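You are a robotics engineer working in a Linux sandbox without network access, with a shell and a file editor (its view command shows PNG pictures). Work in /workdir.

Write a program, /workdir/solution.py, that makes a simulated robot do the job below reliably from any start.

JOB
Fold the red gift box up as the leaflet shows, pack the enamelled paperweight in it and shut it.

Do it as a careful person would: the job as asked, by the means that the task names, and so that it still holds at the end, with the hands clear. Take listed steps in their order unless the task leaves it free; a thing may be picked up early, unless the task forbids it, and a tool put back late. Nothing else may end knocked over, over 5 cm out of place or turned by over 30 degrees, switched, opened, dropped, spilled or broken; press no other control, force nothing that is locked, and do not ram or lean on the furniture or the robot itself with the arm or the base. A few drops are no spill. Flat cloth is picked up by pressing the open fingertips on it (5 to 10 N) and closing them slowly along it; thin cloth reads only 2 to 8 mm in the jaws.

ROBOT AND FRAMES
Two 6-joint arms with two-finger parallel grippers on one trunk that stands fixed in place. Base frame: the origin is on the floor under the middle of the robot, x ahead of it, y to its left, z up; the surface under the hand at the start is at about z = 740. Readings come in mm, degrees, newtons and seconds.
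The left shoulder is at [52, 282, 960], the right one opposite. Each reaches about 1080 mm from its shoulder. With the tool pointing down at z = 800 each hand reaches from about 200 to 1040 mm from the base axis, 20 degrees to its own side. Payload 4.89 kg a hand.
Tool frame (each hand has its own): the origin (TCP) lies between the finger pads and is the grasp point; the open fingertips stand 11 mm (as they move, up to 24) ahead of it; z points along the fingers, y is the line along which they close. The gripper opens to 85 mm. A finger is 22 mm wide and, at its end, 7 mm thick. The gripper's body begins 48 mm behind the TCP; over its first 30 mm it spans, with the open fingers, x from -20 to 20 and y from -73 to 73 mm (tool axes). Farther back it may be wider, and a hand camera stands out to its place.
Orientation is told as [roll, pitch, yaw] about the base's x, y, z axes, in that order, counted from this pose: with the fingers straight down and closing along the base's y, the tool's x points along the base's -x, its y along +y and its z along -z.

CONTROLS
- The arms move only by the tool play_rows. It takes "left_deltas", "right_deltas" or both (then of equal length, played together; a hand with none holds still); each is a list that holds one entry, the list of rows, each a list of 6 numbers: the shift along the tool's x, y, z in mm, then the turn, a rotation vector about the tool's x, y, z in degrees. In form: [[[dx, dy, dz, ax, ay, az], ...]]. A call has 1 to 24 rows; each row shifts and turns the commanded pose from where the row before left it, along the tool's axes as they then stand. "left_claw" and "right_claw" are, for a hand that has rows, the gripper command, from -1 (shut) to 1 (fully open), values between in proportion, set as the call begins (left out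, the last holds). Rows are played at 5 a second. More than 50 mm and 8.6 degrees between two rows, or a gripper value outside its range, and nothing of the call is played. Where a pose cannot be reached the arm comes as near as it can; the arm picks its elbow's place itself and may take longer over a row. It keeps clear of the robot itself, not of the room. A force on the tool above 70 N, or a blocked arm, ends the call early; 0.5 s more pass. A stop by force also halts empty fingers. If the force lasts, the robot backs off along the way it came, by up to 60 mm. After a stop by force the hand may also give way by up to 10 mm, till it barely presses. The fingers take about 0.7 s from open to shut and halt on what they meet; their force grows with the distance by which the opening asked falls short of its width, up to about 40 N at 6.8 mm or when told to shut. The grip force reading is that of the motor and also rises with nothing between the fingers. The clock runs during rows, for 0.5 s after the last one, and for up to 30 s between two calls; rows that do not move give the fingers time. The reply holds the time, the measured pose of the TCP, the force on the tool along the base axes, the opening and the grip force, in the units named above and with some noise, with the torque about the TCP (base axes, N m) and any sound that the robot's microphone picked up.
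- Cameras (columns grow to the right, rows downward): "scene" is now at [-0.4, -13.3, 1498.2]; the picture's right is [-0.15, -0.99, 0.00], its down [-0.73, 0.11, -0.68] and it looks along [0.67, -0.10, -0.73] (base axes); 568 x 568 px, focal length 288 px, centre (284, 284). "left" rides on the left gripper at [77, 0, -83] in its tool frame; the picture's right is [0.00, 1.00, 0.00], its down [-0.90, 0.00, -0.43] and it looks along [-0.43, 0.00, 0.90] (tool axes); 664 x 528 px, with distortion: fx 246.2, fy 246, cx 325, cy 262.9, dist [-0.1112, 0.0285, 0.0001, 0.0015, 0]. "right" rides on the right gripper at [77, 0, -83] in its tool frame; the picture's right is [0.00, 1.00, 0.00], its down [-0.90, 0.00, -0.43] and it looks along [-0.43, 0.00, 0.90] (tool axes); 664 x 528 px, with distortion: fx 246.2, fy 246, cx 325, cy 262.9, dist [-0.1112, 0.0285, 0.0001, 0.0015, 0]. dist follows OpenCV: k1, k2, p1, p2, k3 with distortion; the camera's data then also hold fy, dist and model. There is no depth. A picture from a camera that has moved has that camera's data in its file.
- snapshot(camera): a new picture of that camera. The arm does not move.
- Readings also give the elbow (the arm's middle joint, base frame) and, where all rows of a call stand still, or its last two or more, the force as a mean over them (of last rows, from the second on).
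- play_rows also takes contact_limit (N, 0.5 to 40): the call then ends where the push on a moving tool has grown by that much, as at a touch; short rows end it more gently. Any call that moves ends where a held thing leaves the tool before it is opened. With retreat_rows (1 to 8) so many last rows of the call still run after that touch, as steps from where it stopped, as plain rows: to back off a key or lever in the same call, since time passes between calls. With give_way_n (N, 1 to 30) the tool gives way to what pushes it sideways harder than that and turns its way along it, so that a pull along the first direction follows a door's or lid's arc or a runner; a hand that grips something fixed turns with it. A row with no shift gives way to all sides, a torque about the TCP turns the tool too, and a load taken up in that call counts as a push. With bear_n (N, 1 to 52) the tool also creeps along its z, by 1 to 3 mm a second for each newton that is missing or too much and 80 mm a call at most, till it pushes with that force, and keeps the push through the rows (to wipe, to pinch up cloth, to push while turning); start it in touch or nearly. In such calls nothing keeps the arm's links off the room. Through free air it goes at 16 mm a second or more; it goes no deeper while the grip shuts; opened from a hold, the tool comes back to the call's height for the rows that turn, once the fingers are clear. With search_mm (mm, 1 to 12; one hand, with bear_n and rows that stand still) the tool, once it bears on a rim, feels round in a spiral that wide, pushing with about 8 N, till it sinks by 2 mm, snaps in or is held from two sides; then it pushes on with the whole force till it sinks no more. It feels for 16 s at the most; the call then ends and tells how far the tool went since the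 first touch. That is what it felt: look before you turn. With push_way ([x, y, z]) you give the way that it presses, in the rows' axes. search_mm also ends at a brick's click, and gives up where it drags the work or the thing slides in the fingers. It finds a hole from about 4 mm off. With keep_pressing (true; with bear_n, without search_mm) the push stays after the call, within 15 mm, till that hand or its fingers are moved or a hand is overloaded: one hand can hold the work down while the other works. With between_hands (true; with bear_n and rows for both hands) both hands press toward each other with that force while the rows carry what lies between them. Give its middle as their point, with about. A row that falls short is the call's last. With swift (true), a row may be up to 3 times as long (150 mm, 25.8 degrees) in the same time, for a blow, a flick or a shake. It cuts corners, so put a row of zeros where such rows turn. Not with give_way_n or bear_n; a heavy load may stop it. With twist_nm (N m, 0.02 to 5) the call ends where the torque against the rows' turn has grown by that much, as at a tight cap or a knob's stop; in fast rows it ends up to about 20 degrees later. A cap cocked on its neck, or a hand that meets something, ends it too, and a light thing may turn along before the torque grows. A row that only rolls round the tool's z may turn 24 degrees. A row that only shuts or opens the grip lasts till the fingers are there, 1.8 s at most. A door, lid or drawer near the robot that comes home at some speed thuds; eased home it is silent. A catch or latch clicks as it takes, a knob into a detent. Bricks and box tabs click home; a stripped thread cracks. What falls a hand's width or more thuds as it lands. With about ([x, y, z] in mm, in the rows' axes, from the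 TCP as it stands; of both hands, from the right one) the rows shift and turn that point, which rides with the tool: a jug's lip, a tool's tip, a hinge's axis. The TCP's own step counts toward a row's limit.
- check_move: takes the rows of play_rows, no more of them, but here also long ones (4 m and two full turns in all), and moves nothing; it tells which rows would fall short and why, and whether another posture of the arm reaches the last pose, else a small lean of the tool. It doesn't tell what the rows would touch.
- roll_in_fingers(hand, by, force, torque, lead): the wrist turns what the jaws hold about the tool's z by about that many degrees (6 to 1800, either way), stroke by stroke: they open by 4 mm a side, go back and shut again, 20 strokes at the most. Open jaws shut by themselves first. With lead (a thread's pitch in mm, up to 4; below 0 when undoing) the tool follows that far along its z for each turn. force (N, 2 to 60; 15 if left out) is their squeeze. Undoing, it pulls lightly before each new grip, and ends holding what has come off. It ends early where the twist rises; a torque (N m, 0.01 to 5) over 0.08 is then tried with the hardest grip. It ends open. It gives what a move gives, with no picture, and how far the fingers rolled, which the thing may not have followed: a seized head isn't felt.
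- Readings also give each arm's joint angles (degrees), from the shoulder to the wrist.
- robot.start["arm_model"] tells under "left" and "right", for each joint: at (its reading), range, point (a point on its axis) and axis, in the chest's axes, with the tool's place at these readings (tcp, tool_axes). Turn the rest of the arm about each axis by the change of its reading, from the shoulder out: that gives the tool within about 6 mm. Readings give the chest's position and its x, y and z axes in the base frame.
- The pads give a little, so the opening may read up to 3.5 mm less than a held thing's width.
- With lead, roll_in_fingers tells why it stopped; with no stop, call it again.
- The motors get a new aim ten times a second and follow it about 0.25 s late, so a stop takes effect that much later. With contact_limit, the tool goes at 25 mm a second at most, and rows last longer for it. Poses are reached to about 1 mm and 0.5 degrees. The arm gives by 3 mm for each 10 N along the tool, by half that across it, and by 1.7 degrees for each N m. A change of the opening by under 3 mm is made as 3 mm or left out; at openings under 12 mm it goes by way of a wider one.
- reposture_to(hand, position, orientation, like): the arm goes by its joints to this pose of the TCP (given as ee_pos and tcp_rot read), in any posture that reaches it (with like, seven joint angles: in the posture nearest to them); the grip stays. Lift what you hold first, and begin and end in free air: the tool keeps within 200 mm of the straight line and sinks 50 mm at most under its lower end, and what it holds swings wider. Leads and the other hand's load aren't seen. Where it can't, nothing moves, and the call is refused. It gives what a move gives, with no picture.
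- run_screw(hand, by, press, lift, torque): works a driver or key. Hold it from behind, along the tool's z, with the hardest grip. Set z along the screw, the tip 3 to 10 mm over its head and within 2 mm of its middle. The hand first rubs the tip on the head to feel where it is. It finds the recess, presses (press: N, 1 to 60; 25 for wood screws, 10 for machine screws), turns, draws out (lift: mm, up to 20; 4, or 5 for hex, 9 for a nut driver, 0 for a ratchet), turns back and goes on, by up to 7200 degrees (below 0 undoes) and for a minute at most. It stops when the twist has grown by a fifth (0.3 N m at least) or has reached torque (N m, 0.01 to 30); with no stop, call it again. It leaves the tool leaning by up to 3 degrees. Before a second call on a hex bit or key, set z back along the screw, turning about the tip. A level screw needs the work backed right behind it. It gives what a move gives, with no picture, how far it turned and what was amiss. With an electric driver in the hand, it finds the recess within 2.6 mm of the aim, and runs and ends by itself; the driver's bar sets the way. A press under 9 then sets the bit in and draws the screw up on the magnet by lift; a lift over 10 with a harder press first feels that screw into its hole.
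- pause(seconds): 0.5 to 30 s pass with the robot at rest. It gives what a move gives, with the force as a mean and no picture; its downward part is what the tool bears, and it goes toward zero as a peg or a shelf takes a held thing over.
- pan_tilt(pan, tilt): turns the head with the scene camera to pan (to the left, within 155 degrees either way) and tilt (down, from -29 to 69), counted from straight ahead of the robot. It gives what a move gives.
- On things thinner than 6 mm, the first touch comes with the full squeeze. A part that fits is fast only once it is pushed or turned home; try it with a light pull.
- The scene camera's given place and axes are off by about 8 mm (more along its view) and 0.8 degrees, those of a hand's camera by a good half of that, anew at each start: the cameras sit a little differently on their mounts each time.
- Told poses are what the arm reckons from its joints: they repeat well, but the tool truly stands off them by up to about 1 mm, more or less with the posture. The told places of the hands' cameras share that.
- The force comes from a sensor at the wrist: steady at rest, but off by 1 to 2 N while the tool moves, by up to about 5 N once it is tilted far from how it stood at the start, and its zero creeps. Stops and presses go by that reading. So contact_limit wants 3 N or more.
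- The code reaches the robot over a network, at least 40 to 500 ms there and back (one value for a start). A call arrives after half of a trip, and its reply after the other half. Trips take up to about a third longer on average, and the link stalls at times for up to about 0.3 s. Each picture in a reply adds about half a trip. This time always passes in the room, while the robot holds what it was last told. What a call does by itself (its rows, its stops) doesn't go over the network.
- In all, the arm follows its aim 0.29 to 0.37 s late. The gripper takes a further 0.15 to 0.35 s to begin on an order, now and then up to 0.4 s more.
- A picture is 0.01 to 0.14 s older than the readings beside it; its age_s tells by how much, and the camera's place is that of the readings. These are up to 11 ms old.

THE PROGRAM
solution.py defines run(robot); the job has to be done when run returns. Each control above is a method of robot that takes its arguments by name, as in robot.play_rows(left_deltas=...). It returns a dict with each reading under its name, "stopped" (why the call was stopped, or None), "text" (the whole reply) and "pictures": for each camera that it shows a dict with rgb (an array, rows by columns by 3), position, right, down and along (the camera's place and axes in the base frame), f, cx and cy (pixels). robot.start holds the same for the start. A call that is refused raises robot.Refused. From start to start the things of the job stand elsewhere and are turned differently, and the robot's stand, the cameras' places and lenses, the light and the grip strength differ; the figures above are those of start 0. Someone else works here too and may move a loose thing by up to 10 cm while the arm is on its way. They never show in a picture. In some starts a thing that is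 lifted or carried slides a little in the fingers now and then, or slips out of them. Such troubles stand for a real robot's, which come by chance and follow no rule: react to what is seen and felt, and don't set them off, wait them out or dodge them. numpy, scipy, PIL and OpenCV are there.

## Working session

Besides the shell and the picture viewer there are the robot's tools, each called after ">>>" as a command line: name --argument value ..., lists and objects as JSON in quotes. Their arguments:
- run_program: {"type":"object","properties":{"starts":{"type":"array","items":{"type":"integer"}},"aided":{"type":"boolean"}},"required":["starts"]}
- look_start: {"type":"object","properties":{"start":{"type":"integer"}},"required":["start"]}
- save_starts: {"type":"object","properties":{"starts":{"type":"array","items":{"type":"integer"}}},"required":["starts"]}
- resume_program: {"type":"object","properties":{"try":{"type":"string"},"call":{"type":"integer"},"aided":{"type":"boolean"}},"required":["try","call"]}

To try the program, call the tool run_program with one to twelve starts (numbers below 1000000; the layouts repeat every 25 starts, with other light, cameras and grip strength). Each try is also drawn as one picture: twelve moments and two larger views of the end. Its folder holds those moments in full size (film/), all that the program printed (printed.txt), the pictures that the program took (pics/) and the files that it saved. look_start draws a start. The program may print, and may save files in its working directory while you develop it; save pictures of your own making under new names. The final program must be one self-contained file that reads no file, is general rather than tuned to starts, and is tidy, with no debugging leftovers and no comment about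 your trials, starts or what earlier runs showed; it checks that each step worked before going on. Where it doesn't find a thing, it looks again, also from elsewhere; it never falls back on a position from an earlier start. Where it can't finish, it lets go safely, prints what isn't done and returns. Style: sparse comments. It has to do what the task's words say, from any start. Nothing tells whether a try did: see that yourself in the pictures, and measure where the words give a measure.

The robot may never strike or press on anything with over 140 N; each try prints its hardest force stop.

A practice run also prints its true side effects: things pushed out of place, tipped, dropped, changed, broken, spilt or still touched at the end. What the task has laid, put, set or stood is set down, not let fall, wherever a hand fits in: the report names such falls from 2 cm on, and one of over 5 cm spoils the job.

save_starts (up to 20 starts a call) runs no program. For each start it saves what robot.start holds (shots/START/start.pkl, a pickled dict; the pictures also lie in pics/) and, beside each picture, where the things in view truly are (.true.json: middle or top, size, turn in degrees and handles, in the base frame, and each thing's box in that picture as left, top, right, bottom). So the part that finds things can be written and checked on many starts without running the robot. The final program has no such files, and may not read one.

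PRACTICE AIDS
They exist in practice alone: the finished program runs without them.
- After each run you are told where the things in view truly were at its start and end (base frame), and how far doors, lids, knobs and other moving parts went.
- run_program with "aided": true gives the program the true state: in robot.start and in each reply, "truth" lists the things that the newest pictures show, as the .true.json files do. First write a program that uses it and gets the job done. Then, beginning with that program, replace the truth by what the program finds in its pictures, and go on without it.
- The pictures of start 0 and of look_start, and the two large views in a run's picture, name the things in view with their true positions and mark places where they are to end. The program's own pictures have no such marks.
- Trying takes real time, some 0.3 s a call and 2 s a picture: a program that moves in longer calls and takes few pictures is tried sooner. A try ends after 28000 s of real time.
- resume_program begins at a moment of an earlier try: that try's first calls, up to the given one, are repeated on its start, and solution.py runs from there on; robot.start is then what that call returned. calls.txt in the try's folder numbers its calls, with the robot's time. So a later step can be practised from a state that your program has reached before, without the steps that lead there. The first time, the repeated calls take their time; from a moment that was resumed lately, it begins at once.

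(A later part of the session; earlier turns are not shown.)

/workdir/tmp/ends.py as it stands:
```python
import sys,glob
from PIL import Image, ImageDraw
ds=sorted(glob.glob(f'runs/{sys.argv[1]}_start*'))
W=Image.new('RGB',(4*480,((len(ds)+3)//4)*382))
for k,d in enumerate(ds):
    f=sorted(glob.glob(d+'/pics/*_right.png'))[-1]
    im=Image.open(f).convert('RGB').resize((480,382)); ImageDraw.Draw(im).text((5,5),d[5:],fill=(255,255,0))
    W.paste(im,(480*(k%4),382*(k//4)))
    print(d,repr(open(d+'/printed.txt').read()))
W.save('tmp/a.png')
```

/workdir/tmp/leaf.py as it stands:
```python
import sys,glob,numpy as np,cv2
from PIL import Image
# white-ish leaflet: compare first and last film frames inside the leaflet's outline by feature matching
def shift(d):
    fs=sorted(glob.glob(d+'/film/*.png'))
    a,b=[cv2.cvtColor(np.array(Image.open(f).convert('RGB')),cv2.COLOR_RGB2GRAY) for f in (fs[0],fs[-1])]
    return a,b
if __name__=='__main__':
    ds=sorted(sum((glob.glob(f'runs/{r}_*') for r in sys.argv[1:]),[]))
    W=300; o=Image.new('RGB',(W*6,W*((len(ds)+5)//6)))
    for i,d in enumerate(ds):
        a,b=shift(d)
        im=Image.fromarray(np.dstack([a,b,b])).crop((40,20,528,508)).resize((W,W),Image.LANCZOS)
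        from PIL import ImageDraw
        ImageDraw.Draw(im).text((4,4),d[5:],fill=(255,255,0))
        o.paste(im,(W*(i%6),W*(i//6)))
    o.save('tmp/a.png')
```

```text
truly, parts that move: red gift box right front ear turns from 90 (shut) to 0 (open) degrees: -0 at the start, -29 to 154.1 on the way, 89.5 at the end; red gift box right side turns from 90 (shut) to 0 (open) degrees: 0 at the start, 0 to 146.8 on the way, 89.8 at the end; red gift box right back ear turns from 90 (shut) to 0 (open) degrees: 0 at the start, -29 to 157.7 on the way, 89.3 at the end; red gift box lid flap turns from 90 (shut) to 0 (open) degrees: 0 at the start, -3.8 to 101.9 on the way, 87.2 at the end; red gift box right lid wing turns from 90 (shut) to 0 (open) degrees: 0 at the start, -0.3 to 160.9 on the way, 92.7 at the end; red gift box front wall turns from 90 (shut) to 0 (open) degrees: -0 at the start, -0 to 90.7 on the way, 89.3 at the end; red gift box wall top turns from 90 (shut) to 0 (open) degrees: -0 at the start, -0.5 to 98.6 on the way, 84.7 at the end; red gift box inner wall turns from 90 (shut) to 0 (open) degrees: -0 at the start, -0.8 to 108.8 on the way, 94.3 at the end

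start 143: the program ran to its end; ended at 760 s after 444 calls; force stops 0; side effects: none; picture: runs/096_start143/film.png
truly, at the start (base frame, mm): red gift box middle [446.0, 128.0, 741.0], turned -37.0 degrees; enamelled paperweight middle [544.0, -141.0, 751.0], turned -38.0 degrees; red gift box inside top [447.0, 130.0, 743.0], turned -37.0 degrees; red gift box lid flap middle [578.0, 304.0, 741.0], turned to 0.0 degrees (shut 90.0, open 0.0); box leaflet middle [822.0, 110.0, 873.0], turned -102.0 degrees; red gift box right lid wing middle [620.0, 190.0, 741.0], turned to 0.0 degrees (shut 90.0, open 0.0); red gift box lid middle [537.0, 249.0, 741.0], turned to -0.0 degrees (shut 90.0, open 0.0); red gift box right front ear middle [488.0, -4.0, 741.0], turned to -0.0 degrees (shut 90.0, open 0.0); red gift box right back ear middle [583.0, 122.0, 741.0], turned to 0.0 degrees (shut 90.0, open 0.0); red gift box left lid wing middle [456.0, 313.0, 741.0], turned to 0.0 degrees (shut 90.0, open 0.0); red gift box back wall middle [493.0, 191.0, 741.0], turned to -0.0 degrees (shut 90.0, open 0.0); red gift box right side middle [537.0, 60.0, 741.0], turned to 0.0 degrees (shut 90.0, open 0.0); red gift box inner wall middle [369.0, 26.0, 741.0], turned to -0.0 degrees (shut 90.0, open 0.0); red gift box wall top middle [384.0, 46.0, 741.0], turned to -0.0 degrees (shut 90.0, open 0.0); red gift box front wall middle [399.0, 66.0, 741.0], turned to -0.0 degrees (shut 90.0, open 0.0); red gift box left back ear middle [402.0, 258.0, 741.0], turned to 0.0 degrees (shut 90.0, open 0.0)
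truly, at the end (base frame, mm): red gift box middle [531.0, 148.0, 741.0], turned 1.0 degrees; enamelled paperweight middle [532.0, 148.0, 754.0], turned 3.0 degrees; red gift box inside top [531.0, 150.0, 743.0], turned 1.0 degrees; red gift box left back ear middle [463.0, 200.0, 763.0], turned to 89.3 degrees (shut 90.0, open 0.0); red gift box back wall middle [530.0, 206.0, 763.0], turned to 87.0 degrees (shut 90.0, open 0.0); red gift box lid middle [531.0, 155.0, 785.0], turned to 92.1 degrees (shut 90.0, open 0.0); red gift box left lid wing middle [445.0, 150.0, 770.0], turned to 93.8 degrees (shut 90.0, open 0.0); red gift box left side middle [440.0, 146.0, 763.0], turned to 90.0 degrees (shut 90.0, open 0.0); red gift box right back ear middle [597.0, 203.0, 763.0], turned to 89.4 degrees (shut 90.0, open 0.0); red gift box wall top middle [532.0, 95.0, 785.0], turned to 83.6 degrees (shut 90.0, open 0.0); red gift box right lid wing middle [618.0, 155.0, 770.0], turned to 89.0 degrees (shut 90.0, open 0.0); red gift box left front ear middle [468.0, 93.0, 763.0], turned to 89.5 degrees (shut 90.0, open 0.0); red gift box lid flap middle [532.0, 103.0, 769.0], turned to 87.2 degrees (shut 90.0, open 0.0); red gift box inner wall middle [532.0, 98.0, 764.0], turned to 95.4 degrees (shut 90.0, open 0.0); red gift box right side middle [623.0, 151.0, 763.0], turned to 88.9 degrees (shut 90.0, open 0.0); red gift box front wall middle [532.0, 91.0, 763.0], turned to 89.3 degrees (shut 90.0, open 0.0)
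truly, parts that move: red gift box lid flap turns from 90 (shut) to 0 (open) degrees: 0 at the start, -5 to 105 on the way, 87.2 at the end; red gift box right lid wing turns from 90 (shut) to 0 (open) degrees: 0 at the start, 0 to 154.5 on the way, 89 at the end; red gift box lid turns from 90 (shut) to 0 (open) degrees: -0 at the start, -4.8 to 92.1 on the way, 92.1 at the end; red gift box right front ear turns from 90 (shut) to 0 (open) degrees: -0 at the start, -27.9 to 157.2 on the way, 89.5 at the end; red gift box right back ear turns from 90 (shut) to 0 (open) degrees: 0 at the start, -27.9 to 156.8 on the way, 89.4 at the end; red gift box left lid wing turns from 90 (shut) to 0 (open) degrees: 0 at the start, -0.4 to 163.6 on the way, 93.8 at the end; red gift box back wall turns from 90 (shut) to 0 (open) degrees: -0 at the start, -0.1 to 90.6 on the way, 87 at the end; red gift box right side turns from 90 (shut) to 0 (open) degrees: 0 at the start, 0 to 146.3 on the way, 88.9 at the end

start 134: the program ran to its end; ended at 803 s after 460 calls; force stops 0; side effects: none; picture: runs/096_start134/film.png
truly, at the start (base frame, mm): red gift box middle [791.0, 108.0, 741.0], turned 44.0 degrees; enamelled paperweight middle [971.0, -43.0, 751.0], turned -44.0 degrees; red gift box inside top [790.0, 109.0, 743.0], turned 44.0 degrees; red gift box lid flap middle [640.0, 267.0, 741.0], turned to 0.0 degrees (shut 90.0, open 0.0); red gift box lid middle [687.0, 217.0, 741.0], turned to -0.0 degrees (shut 90.0, open 0.0); red gift box right lid wing middle [759.0, 290.0, 741.0], turned to 0.0 degrees (shut 90.0, open 0.0); red gift box left lid wing middle [611.0, 148.0, 741.0], turned to 0.0 degrees (shut 90.0, open 0.0); red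 gift box back wall middle [737.0, 164.0, 741.0], turned to -0.0 degrees (shut 90.0, open 0.0); red gift box right back ear middle [819.0, 242.0, 741.0], turned to 0.0 degrees (shut 90.0, open 0.0); red gift box left front ear middle [765.0, -28.0, 741.0], turned to -0.0 degrees (shut 90.0, open 0.0); red gift box left back ear middle [656.0, 86.0, 741.0], turned to 0.0 degrees (shut 90.0, open 0.0); red gift box left side middle [709.0, 30.0, 741.0], turned to 0.0 degrees (shut 90.0, open 0.0); red gift box right side middle [873.0, 186.0, 741.0], turned to 0.0 degrees (shut 90.0, open 0.0); red gift box inner wall middle [879.0, 15.0, 741.0], turned to -0.0 degrees (shut 90.0, open 0.0); red gift box wall top middle [862.0, 33.0, 741.0], turned to -0.0 degrees (shut 90.0, open 0.0); red gift box front wall middle [845.0, 51.0, 741.0], turned to -0.0 degrees (shut 90.0, open 0.0)
truly, at the end (base frame, mm): red gift box middle [577.0, 263.0, 741.0], turned -7.0 degrees; enamelled paperweight middle [579.0, 262.0, 754.0], turned 173.0 degrees; red gift box inside top [577.0, 264.0, 743.0], turned -7.0 degrees; red gift box left lid wing middle [492.0, 278.0, 770.0], turned to 92.7 degrees (shut 90.0, open 0.0); red gift box left back ear middle [517.0, 324.0, 763.0], turned to 89.3 degrees (shut 90.0, open 0.0); red gift box left side middle [486.0, 274.0, 763.0], turned to 89.4 degrees (shut 90.0, open 0.0); red gift box lid middle [578.0, 270.0, 785.0], turned to 91.9 degrees (shut 90.0, open 0.0); red gift box back wall middle [585.0, 320.0, 763.0], turned to 87.0 degrees (shut 90.0, open 0.0); red gift box left front ear middle [506.0, 218.0, 763.0], turned to 89.5 degrees (shut 90.0, open 0.0); red gift box wall top middle [570.0, 209.0, 785.0], turned to 82.0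 degrees (shut 90.0, open 0.0); red gift box lid flap middle [571.0, 218.0, 769.0], turned to 87.3 degrees (shut 90.0, open 0.0); red gift box inner wall middle [571.0, 213.0, 764.0], turned to 97.0 degrees (shut 90.0, open 0.0); red gift box front wall middle [570.0, 206.0, 763.0], turned to 89.4 degrees (shut 90.0, open 0.0); red gift box right back ear middle [651.0, 307.0, 763.0], turned to 89.3 degrees (shut 90.0, open 0.0); red gift box right lid wing middle [663.0, 256.0, 770.0], turned to 93.6 degrees (shut 90.0, open 0.0); red gift box right side middle [668.0, 251.0, 763.0], turned to 89.7 degrees (shut 90.0, open 0.0)
truly, parts that move: red gift box lid flap turns from 90 (shut) to 0 (open) degrees: 0 at the start, -4.9 to 102.6 on the way, 87.3 at the end; red gift box lid turns from 90 (shut) to 0 (open) degrees: -0 at the start, -1.1 to 91.9 on the way, 91.9 at the end; red gift box right lid wing turns from 90 (shut) to 0 (open) degrees: 0 at the start, 0 to 162.8 on the way, 93.6 at the end; red gift box left lid wing turns from 90 (shut) to 0 (open) degrees: 0 at the start, -0.1 to 161.6 on the way, 92.7 at the end; red gift box back wall turns from 90 (shut) to 0 (open) degrees: -0 at the start, -0.1 to 91.4 on the way, 87 at the end; red gift box right back ear turns from 90 (shut) to 0 (open) degrees: 0 at the start, -27.9 to 158.2 on the way, 89.3 at the end; red gift box left front ear turns from 90 (shut) to 0 (open) degrees: -0 at the start, -27.5 to 158 on the way, 89.5 at the end; red gift box left back ear turns from 90 (shut) to 0 (open) degrees: 0 at the start, -27.4 to 158.7 on the way, 89.3 at the end

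start 135: the program ran to its end; ended at 748 s after 452 calls; force stops 0; side effects: none; picture: runs/096_start135/film.png
truly, at the start (base frame, mm): red gift box middle [796.0, 24.0, 741.0], turned -21.0 degrees; enamelled paperweight middle [780.0, -273.0, 751.0], turned 131.0 degrees; red gift box inside top [797.0, 25.0, 743.0], turned -21.0 degrees; red gift box left side middle [691.0, 65.0, 741.0], turned to 0.0 degrees (shut 90.0, open 0.0); red gift box left back ear middle [719.0, 137.0, 741.0], turned to 0.0 degrees (shut 90.0, open 0.0); red gift box left front ear middle [662.0, -10.0, 741.0], turned to -0.0 degrees (shut 90.0, open 0.0); red gift box left lid wing middle [757.0, 204.0, 741.0], turned to 0.0 degrees (shut 90.0, open 0.0); red gift box back wall middle [825.0, 96.0, 741.0], turned to -0.0 degrees (shut 90.0, open 0.0); red gift box lid middle [851.0, 164.0, 741.0], turned to -0.0 degrees (shut 90.0, open 0.0); red gift box front wall middle [768.0, -49.0, 741.0], turned to -0.0 degrees (shut 90.0, open 0.0); red gift box wall top middle [759.0, -73.0, 741.0], turned to -0.0 degrees (shut 90.0, open 0.0); red gift box inner wall middle [750.0, -95.0, 741.0], turned to -0.0 degrees (shut 90.0, open 0.0); red gift box lid flap middle [876.0, 228.0, 741.0], turned to 0.0 degrees (shut 90.0, open 0.0)
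truly, at the end (base frame, mm): red gift box middle [681.0, 26.0, 741.0], turned 1.0 degrees; enamelled paperweight middle [683.0, 26.0, 754.0], turned -179.0 degrees; red gift box inside top [681.0, 28.0, 743.0], turned 1.0 degrees
truly, parts that move: red gift box left side turns from 90 (shut) to 0 (open) degrees: 0 at the start, 0 to 147.3 on the way, 89.9 at the end; red gift box left back ear turns from 90 (shut) to 0 (open) degrees: 0 at the start, -31.3 to 157.5 on the way, 89.3 at the end; red gift box left front ear turns from 90 (shut) to 0 (open) degrees: -0 at the start, -31.3 to 159.3 on the way, 89.5 at the end; red gift box left lid wing turns from 90 (shut) to 0 (open) degrees: 0 at the start, -0.2 to 163 on the way, 94.4 at the end; red gift box back wall turns from 90 (shut) to 0 (open) degrees: -0 at the start, -0.1 to 90.6 on the way, 87 at the end; red gift box lid turns from 90 (shut) to 0 (open) degrees: -0 at the start, -2.6 to 92.4 on the way, 92.4 at the end; red gift box front wall turns from 90 (shut) to 0 (open) degrees: -0 at the start, -0 to 90.7 on the way, 89.3 at the end; red gift box wall top turns from 90 (shut) to 0 (open) degrees: -0 at the start, -0.6 to 98.3 on the way, 83.7 at the end

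start 138: the program ran to its end; ended at 887 s after 454 calls; force stops 0; side effects: none; picture: runs/096_start138/film.png
truly, at the start (base frame, mm): red gift box middle [820.0, 10.0, 741.0], turned -164.0 degrees; enamelled paperweight middle [863.0, -276.0, 751.0], turned -15.0 degrees; red gift box inside top [821.0, 8.0, 743.0], turned -164.0 degrees; red gift box inner wall middle [786.0, 132.0, 741.0], turned to -0.0 degrees (shut 90.0, open 0.0); red gift box right front ear middle [690.0, 56.0, 741.0], turned to -0.0 degrees (shut 90.0, open 0.0); red gift box wall top middle [792.0, 109.0, 741.0], turned to -0.0 degrees (shut 90.0, open 0.0); red gift box front wall middle [799.0, 85.0, 741.0], turned to -0.0 degrees (shut 90.0, open 0.0); red gift box right side middle [711.0, -21.0, 741.0], turned to 0.0 degrees (shut 90.0, open 0.0); red gift box left front ear middle [907.0, 117.0, 741.0], turned to -0.0 degrees (shut 90.0, open 0.0); red gift box right back ear middle [733.0, -96.0, 741.0], turned to 0.0 degrees (shut 90.0, open 0.0); red gift box left side middle [929.0, 40.0, 741.0], turned to 0.0 degrees (shut 90.0, open 0.0); red gift box back wall middle [841.0, -66.0, 741.0], turned to -0.0 degrees (shut 90.0, open 0.0)
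truly, at the end (base frame, mm): red gift box middle [732.0, 49.0, 741.0], turned -11.0 degrees; enamelled paperweight middle [729.0, 49.0, 754.0], turned -10.0 degrees; red gift box inside top [733.0, 51.0, 743.0], turned -11.0 degrees
truly, parts that move: red gift box inner wall turns from 90 (shut) to 0 (open) degrees: -0 at the start, -0.9 to 109.6 on the way, 96.7 at the end; red gift box right front ear turns from 90 (shut) to 0 (open) degrees: -0 at the start, -27.9 to 153.4 on the way, 89.5 at the end; red gift box wall top turns from 90 (shut) to 0 (open) degrees: -0 at the start, -0.5 to 97.9 on the way, 82.3 at the end; red gift box front wall turns from 90 (shut) to 0 (open) degrees: -0 at the start, -0 to 90.7 on the way, 89.4 at the end; red gift box right side turns from 90 (shut) to 0 (open) degrees: 0 at the start, 0 to 146.4 on the way, 89.5 at the end; red gift box left front ear turns from 90 (shut) to 0 (open) degrees: -0 at the start, -27.9 to 159.8 on the way, 89.5 at the end; red gift box right back ear turns from 90 (shut) to 0 (open) degrees: 0 at the start, -27.9 to 156.3 on the way, 89.3 at the end; red gift box left side turns from 90 (shut) to 0 (open) degrees: 0 at the start, -1.4 to 146.2 on the way, 89.7 at the end

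start 139: the program ran to its end; ended at 798 s after 459 calls; force stops 0; side effects: none; picture: runs/096_start139/film.png
truly, at the start (base frame, mm): red gift box middle [763.0, 113.0, 741.0], turned 28.0 degrees; enamelled paperweight middle [794.0, -257.0, 751.0], turned -36.0 degrees; red gift box inside top [762.0, 115.0, 743.0], turned 28.0 degrees; red gift box lid flap middle [659.0, 307.0, 741.0], turned to 0.0 degrees (shut 90.0, open 0.0); red gift box left lid wing middle [600.0, 200.0, 741.0], turned to 0.0 degrees (shut 90.0, open 0.0); red gift box lid middle [692.0, 247.0, 741.0], turned to -0.0 degrees (shut 90.0, open 0.0); red gift box right lid wing middle [781.0, 297.0, 741.0], turned to 0.0 degrees (shut 90.0, open 0.0); red gift box back wall middle [726.0, 182.0, 741.0], turned to -0.0 degrees (shut 90.0, open 0.0); red gift box left front ear middle [701.0, -11.0, 741.0], turned to -0.0 degrees (shut 90.0, open 0.0); red gift box left back ear middle [627.0, 128.0, 741.0], turned to 0.0 degrees (shut 90.0, open 0.0); red gift box left side middle [663.0, 60.0, 741.0], turned to 0.0 degrees (shut 90.0, open 0.0); red gift box right back ear middle [826.0, 235.0, 741.0], turned to 0.0 degrees (shut 90.0, open 0.0)
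truly, at the end (base frame, mm): red gift box middle [675.0, 71.0, 741.0], turned -1.0 degrees; enamelled paperweight middle [674.0, 72.0, 754.0], turned 0.0 degrees; red gift box inside top [675.0, 73.0, 743.0], turned -1.0 degrees; red gift box left back ear middle [608.0, 126.0, 763.0], turned to 89.3 degrees (shut 90.0, open 0.0); red gift box left lid wing middle [588.0, 77.0, 770.0], turned to 90.4 degrees (shut 90.0, open 0.0); red gift box left side middle [583.0, 72.0, 763.0], turned to 89.8 degrees (shut 90.0, open 0.0)
truly, parts that move: red gift box lid flap turns from 90 (shut) to 0 (open) degrees: 0 at the start, -7.3 to 102.5 on the way, 87.4 at the end; red gift box left lid wing turns from 90 (shut) to 0 (open) degrees: 0 at the start, 0 to 159.2 on the way, 90.4 at the end; red gift box lid turns from 90 (shut) to 0 (open) degrees: -0 at the start, -0.7 to 91.9 on the way, 91.9 at the end; red gift box right lid wing turns from 90 (shut) to 0 (open) degrees: 0 at the start, -0.3 to 166.8 on the way, 95.8 at the end; red gift box back wall turns from 90 (shut) to 0 (open) degrees: -0 at the start, -0.1 to 91.2 on the way, 86.9 at the end; red gift box left front ear turns from 90 (shut) to 0 (open) degrees: -0 at the start, -27.9 to 157.2 on the way, 89.5 at the end; red gift box left back ear turns from 90 (shut) to 0 (open) degrees: 0 at the start, -27.9 to 154.7 on the way, 89.3 at the end; red gift box left side turns from 90 (shut) to 0 (open) degrees: 0 at the start, 0 to 146.3 on the way, 89.8 at the end

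start 140: the program ran to its end; ended at 801 s after 448 calls; force stops 0; side effects: none; picture: runs/096_start140/film.png
truly, at the start (base frame, mm): red gift box middle [694.0, 14.0, 741.0], turned -112.0 degrees; enamelled paperweight middle [743.0, -236.0, 751.0], turned -82.0 degrees; red gift box inside top [696.0, 13.0, 743.0], turned -112.0 degrees; red gift box left front ear middle [661.0, 149.0, 741.0], turned to -0.0 degrees (shut 90.0, open 0.0); red gift box left side middle [736.0, 119.0, 741.0], turned to 0.0 degrees (shut 90.0, open 0.0); red gift box inner wall middle [576.0, 61.0, 741.0], turned to 0.0 degrees (shut 90.0, open 0.0); red gift box wall top middle [599.0, 52.0, 741.0], turned to -0.0 degrees (shut 90.0, open 0.0); red gift box front wall middle [622.0, 43.0, 741.0], turned to -0.0 degrees (shut 90.0, open 0.0); red gift box right side middle [653.0, -91.0, 741.0], turned to 0.0 degrees (shut 90.0, open 0.0); red gift box right back ear middle [725.0, -119.0, 741.0], turned to 0.0 degrees (shut 90.0, open 0.0); red gift box left back ear middle [808.0, 91.0, 741.0], turned to 0.0 degrees (shut 90.0, open 0.0); red gift box right front ear middle [578.0, -61.0, 741.0], turned to -0.0 degrees (shut 90.0, open 0.0); red gift box right lid wing middle [800.0, -138.0, 741.0], turned to 0.0 degrees (shut 90.0, open 0.0); red gift box back wall middle [767.0, -15.0, 741.0], turned to -0.0 degrees (shut 90.0, open 0.0); red gift box left lid wing middle [875.0, 53.0, 741.0], turned to 0.0 degrees (shut 90.0, open 0.0)
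truly, at the end (base frame, mm): red gift box middle [693.0, 37.0, 741.0], turned -2.0 degrees; enamelled paperweight middle [691.0, 36.0, 754.0], turned -2.0 degrees; red gift box inside top [693.0, 38.0, 743.0], turned -2.0 degrees; red gift box left back ear middle [628.0, 93.0, 763.0], turned to 89.3 degrees (shut 90.0, open 0.0)
truly, parts that move: red gift box left front ear turns from 90 (shut) to 0 (open) degrees: -0 at the start, -25.8 to 159.5 on the way, 89.5 at the end; red gift box left side turns from 90 (shut) to 0 (open) degrees: 0 at the start, 0 to 145.2 on the way, 89.9 at the end; red gift box inner wall turns from 90 (shut) to 0 (open) degrees: 0 at the start, -0.8 to 109.7 on the way, 97.3 at the end; red gift box wall top turns from 90 (shut) to 0 (open) degrees: -0 at the start, -0.5 to 98.5 on the way, 81.7 at the end; red gift box front wall turns from 90 (shut) to 0 (open) degrees: -0 at the start, -0.4 to 90.8 on the way, 89.4 at the end; red gift box right side turns from 90 (shut) to 0 (open) degrees: 0 at the start, 0 to 145.8 on the way, 88.9 at the end; red gift box right back ear turns from 90 (shut) to 0 (open) degrees: 0 at the start, -27.4 to 156.5 on the way, 89.4 at the end; red gift box left back ear turns from 90 (shut) to 0 (open) degrees: 0 at the start, -25.8 to 158.9 on the way, 89.3 at the end

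start 141: the program ran to its end; ended at 903 s after 456 calls; force stops 0; side effects: none; picture: runs/096_start141/film.png
truly, at the start (base frame, mm): red gift box middle [815.0, 126.0, 741.0], turned 56.0 degrees; enamelled paperweight middle [882.0, -200.0, 751.0], turned 125.0 degrees; red gift box inside top [813.0, 127.0, 743.0], turned 56.0 degrees; red gift box lid flap middle [632.0, 248.0, 741.0], turned to 0.0 degrees (shut 90.0, open 0.0); red gift box left lid wing middle [630.0, 126.0, 741.0], turned to 0.0 degrees (shut 90.0, open 0.0); red gift box lid middle [689.0, 210.0, 741.0], turned to -0.0 degrees (shut 90.0, open 0.0); red gift box left back ear middle [688.0, 75.0, 741.0], turned to 0.0 degrees (shut 90.0, open 0.0); red gift box right lid wing middle [743.0, 297.0, 741.0], turned to 0.0 degrees (shut 90.0, open 0.0); red gift box back wall middle [750.0, 170.0, 741.0], turned to -0.0 degrees (shut 90.0, open 0.0)
truly, at the end (base frame, mm): red gift box middle [731.0, 48.0, 741.0], turned -8.0 degrees; enamelled paperweight middle [729.0, 50.0, 754.0], turned 173.0 degrees; red gift box inside top [731.0, 49.0, 743.0], turned -8.0 degrees
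truly, parts that move: red gift box lid flap turns from 90 (shut) to 0 (open) degrees: 0 at the start, -4.4 to 101.3 on the way, 87.2 at the end; red gift box left lid wing turns from 90 (shut) to 0 (open) degrees: 0 at the start, -0.3 to 157.2 on the way, 91.2 at the end; red gift box lid turns from 90 (shut) to 0 (open) degrees: -0 at the start, -3.4 to 92.1 on the way, 92.1 at the end; red gift box left back ear turns from 90 (shut) to 0 (open) degrees: 0 at the start, -45.6 to 156.2 on the way, 89.4 at the end; red gift box right lid wing turns from 90 (shut) to 0 (open) degrees: 0 at the start, -0.2 to 150.7 on the way, 87.4 at the end; red gift box back wall turns from 90 (shut) to 0 (open) degrees: -0 at the start, -0.3 to 90.8 on the way, 86.9 at the end; red gift box right back ear turns from 90 (shut) to 0 (open) degrees: 0 at the start, -25.3 to 157.3 on the way, 89.3 at the end; red gift box right side turns from 90 (shut) to 0 (open) degrees: 0 at the start, 0 to 145.1 on the way, 89.6 at the end

start 144: the program ran to its end; ended at 866 s after 446 calls; force stops 0; side effects: none; picture: runs/096_start144/film.png
truly, at the start (base frame, mm): red gift box middle [794.0, -18.0, 741.0], turned -52.0 degrees; enamelled paperweight middle [849.0, -283.0, 751.0], turned -122.0 degrees; red gift box inside top [795.0, -17.0, 743.0], turned -52.0 degrees; red gift box left back ear middle [787.0, 119.0, 741.0], turned to 0.0 degrees (shut 90.0, open 0.0); red gift box left side middle [725.0, 72.0, 741.0], turned to 0.0 degrees (shut 90.0, open 0.0); red gift box left lid wing middle [853.0, 157.0, 741.0], turned to 0.0 degrees (shut 90.0, open 0.0); red gift box left front ear middle [661.0, 23.0, 741.0], turned to -0.0 degrees (shut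 90.0, open 0.0); red gift box back wall middle [856.0, 30.0, 741.0], turned to -0.0 degrees (shut 90.0, open 0.0); red gift box inner wall middle [693.0, -96.0, 741.0], turned to -0.0 degrees (shut 90.0, open 0.0); red gift box right front ear middle [799.0, -156.0, 741.0], turned to -0.0 degrees (shut 90.0, open 0.0); red gift box lid middle [914.0, 74.0, 741.0], turned to -0.0 degrees (shut 90.0, open 0.0); red gift box wall top middle [712.0, -81.0, 741.0], turned to -0.0 degrees (shut 90.0, open 0.0); red gift box front wall middle [732.0, -66.0, 741.0], turned to -0.0 degrees (shut 90.0, open 0.0); red gift box lid flap middle [968.0, 116.0, 741.0], turned to 0.0 degrees (shut 90.0, open 0.0); red gift box right side middle [863.0, -108.0, 741.0], turned to 0.0 degrees (shut 90.0, open 0.0)
truly, at the end (base frame, mm): red gift box middle [698.0, 37.0, 741.0], turned -2.0 degrees; enamelled paperweight middle [698.0, 36.0, 754.0], turned 179.0 degrees; red gift box inside top [698.0, 39.0, 743.0], turned -2.0 degrees
truly, parts that move: red gift box left back ear turns from 90 (shut) to 0 (open) degrees: 0 at the start, -32.4 to 160.7 on the way, 89.3 at the end; red gift box left side turns from 90 (shut) to 0 (open) degrees: 0 at the start, 0 to 147.5 on the way, 89.7 at the end; red gift box left lid wing turns from 90 (shut) to 0 (open) degrees: 0 at the start, 0 to 162.5 on the way, 94.7 at the end; red gift box left front ear turns from 90 (shut) to 0 (open) degrees: -0 at the start, -32.4 to 158.4 on the way, 89.5 at the end; red gift box back wall turns from 90 (shut) to 0 (open) degrees: -0 at the start, -0.1 to 91.2 on the way, 87 at the end; red gift box inner wall turns from 90 (shut) to 0 (open) degrees: -0 at the start, -0.8 to 108.8 on the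 way, 97.6 at the end; red gift box right front ear turns from 90 (shut) to 0 (open) degrees: -0 at the start, -26.8 to 154.8 on the way, 89.5 at the end; red gift box lid turns from 90 (shut) to 0 (open) degrees: -0 at the start, -3.6 to 91.8 on the way, 91.8 at the end

start 145: the program ran to its end; ended at 772 s after 452 calls; force stops 0; side effects: none; picture: runs/096_start145/film.png
truly, at the start (base frame, mm): red gift box middle [745.0, 104.0, 741.0], turned -21.0 degrees; enamelled paperweight middle [791.0, -202.0, 751.0], turned 82.0 degrees; red gift box inside top [746.0, 106.0, 743.0], turned -21.0 degrees; red gift box left lid wing middle [705.0, 285.0, 741.0], turned to 0.0 degrees (shut 90.0, open 0.0); red gift box left back ear middle [668.0, 218.0, 741.0], turned to 0.0 degrees (shut 90.0, open 0.0); red gift box lid middle [800.0, 245.0, 741.0], turned to -0.0 degrees (shut 90.0, open 0.0); red gift box lid flap middle [825.0, 309.0, 741.0], turned to 0.0 degrees (shut 90.0, open 0.0); red gift box left side middle [640.0, 145.0, 741.0], turned to 0.0 degrees (shut 90.0, open 0.0); red gift box back wall middle [774.0, 177.0, 741.0], turned to -0.0 degrees (shut 90.0, open 0.0); red gift box inner wall middle [699.0, -15.0, 741.0], turned to -0.0 degrees (shut 90.0, open 0.0); red gift box left front ear middle [611.0, 70.0, 741.0], turned to -0.0 degrees (shut 90.0, open 0.0); red gift box right lid wing middle [897.0, 211.0, 741.0], turned to 0.0 degrees (shut 90.0, open 0.0); red gift box wall top middle [708.0, 8.0, 741.0], turned to -0.0 degrees (shut 90.0, open 0.0); red gift box right front ear middle [822.0, -11.0, 741.0], turned to -0.0 degrees (shut 90.0, open 0.0); red gift box right back ear middle [879.0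, 136.0, 741.0], turned to 0.0 degrees (shut 90.0, open 0.0); red gift box front wall middle [717.0, 31.0, 741.0], turned to -0.0 degrees (shut 90.0, open 0.0)
truly, at the end (base frame, mm): red gift box middle [675.0, 73.0, 741.0], turned -1.0 degrees; enamelled paperweight middle [675.0, 73.0, 754.0], turned 1.0 degrees; red gift box inside top [675.0, 74.0, 743.0], turned -1.0 degrees; red gift box left back ear middle [608.0, 127.0, 763.0], turned to 89.3 degrees (shut 90.0, open 0.0); red gift box left lid wing middle [588.0, 78.0, 770.0], turned to 90.5 degrees (shut 90.0, open 0.0); red gift box left side middle [583.0, 74.0, 763.0], turned to 89.6 degrees (shut 90.0, open 0.0)
truly, parts that move: red gift box left lid wing turns from 90 (shut) to 0 (open) degrees: 0 at the start, 0 to 156.3 on the way, 90.5 at the end; red gift box left back ear turns from 90 (shut) to 0 (open) degrees: 0 at the start, -27.9 to 157.4 on the way, 89.3 at the end; red gift box lid turns from 90 (shut) to 0 (open) degrees: -0 at the start, -3.5 to 92.3 on the way, 92.3 at the end; red gift box lid flap turns from 90 (shut) to 0 (open) degrees: 0 at the start, -5.1 to 101.2 on the way, 87 at the end; red gift box left side turns from 90 (shut) to 0 (open) degrees: 0 at the start, 0 to 146.3 on the way, 89.6 at the end; red gift box back wall turns from 90 (shut) to 0 (open) degrees: -0 at the start, -0.5 to 90.6 on the way, 87 at the end; red gift box inner wall turns from 90 (shut) to 0 (open) degrees: -0 at the start, -1 to 108.7 on the way, 94.7 at the end; red gift box left front ear turns from 90 (shut) to 0 (open) degrees: -0 at the start, -27.9 to 161.2 on the way, 89.5 at the end
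```

```bash
cd /workdir && python3 tmp/leaf.py 096 && python3 - <<'EOF'
from PIL import Image
im=Image.open('/workdir/tmp/a.png'); im.save('/workdir/tmp/b.png')
EOF
python3 tmp/ends.py 096
```

```text
runs/096_start134 ''
runs/096_start135 ''
runs/096_start136 ''
runs/096_start137 ''
runs/096_start138 ''
runs/096_start139 ''
runs/096_start140 ''
runs/096_start141 ''
runs/096_start142 ''
runs/096_start143 ''
runs/096_start144 ''
runs/096_start145 ''
```

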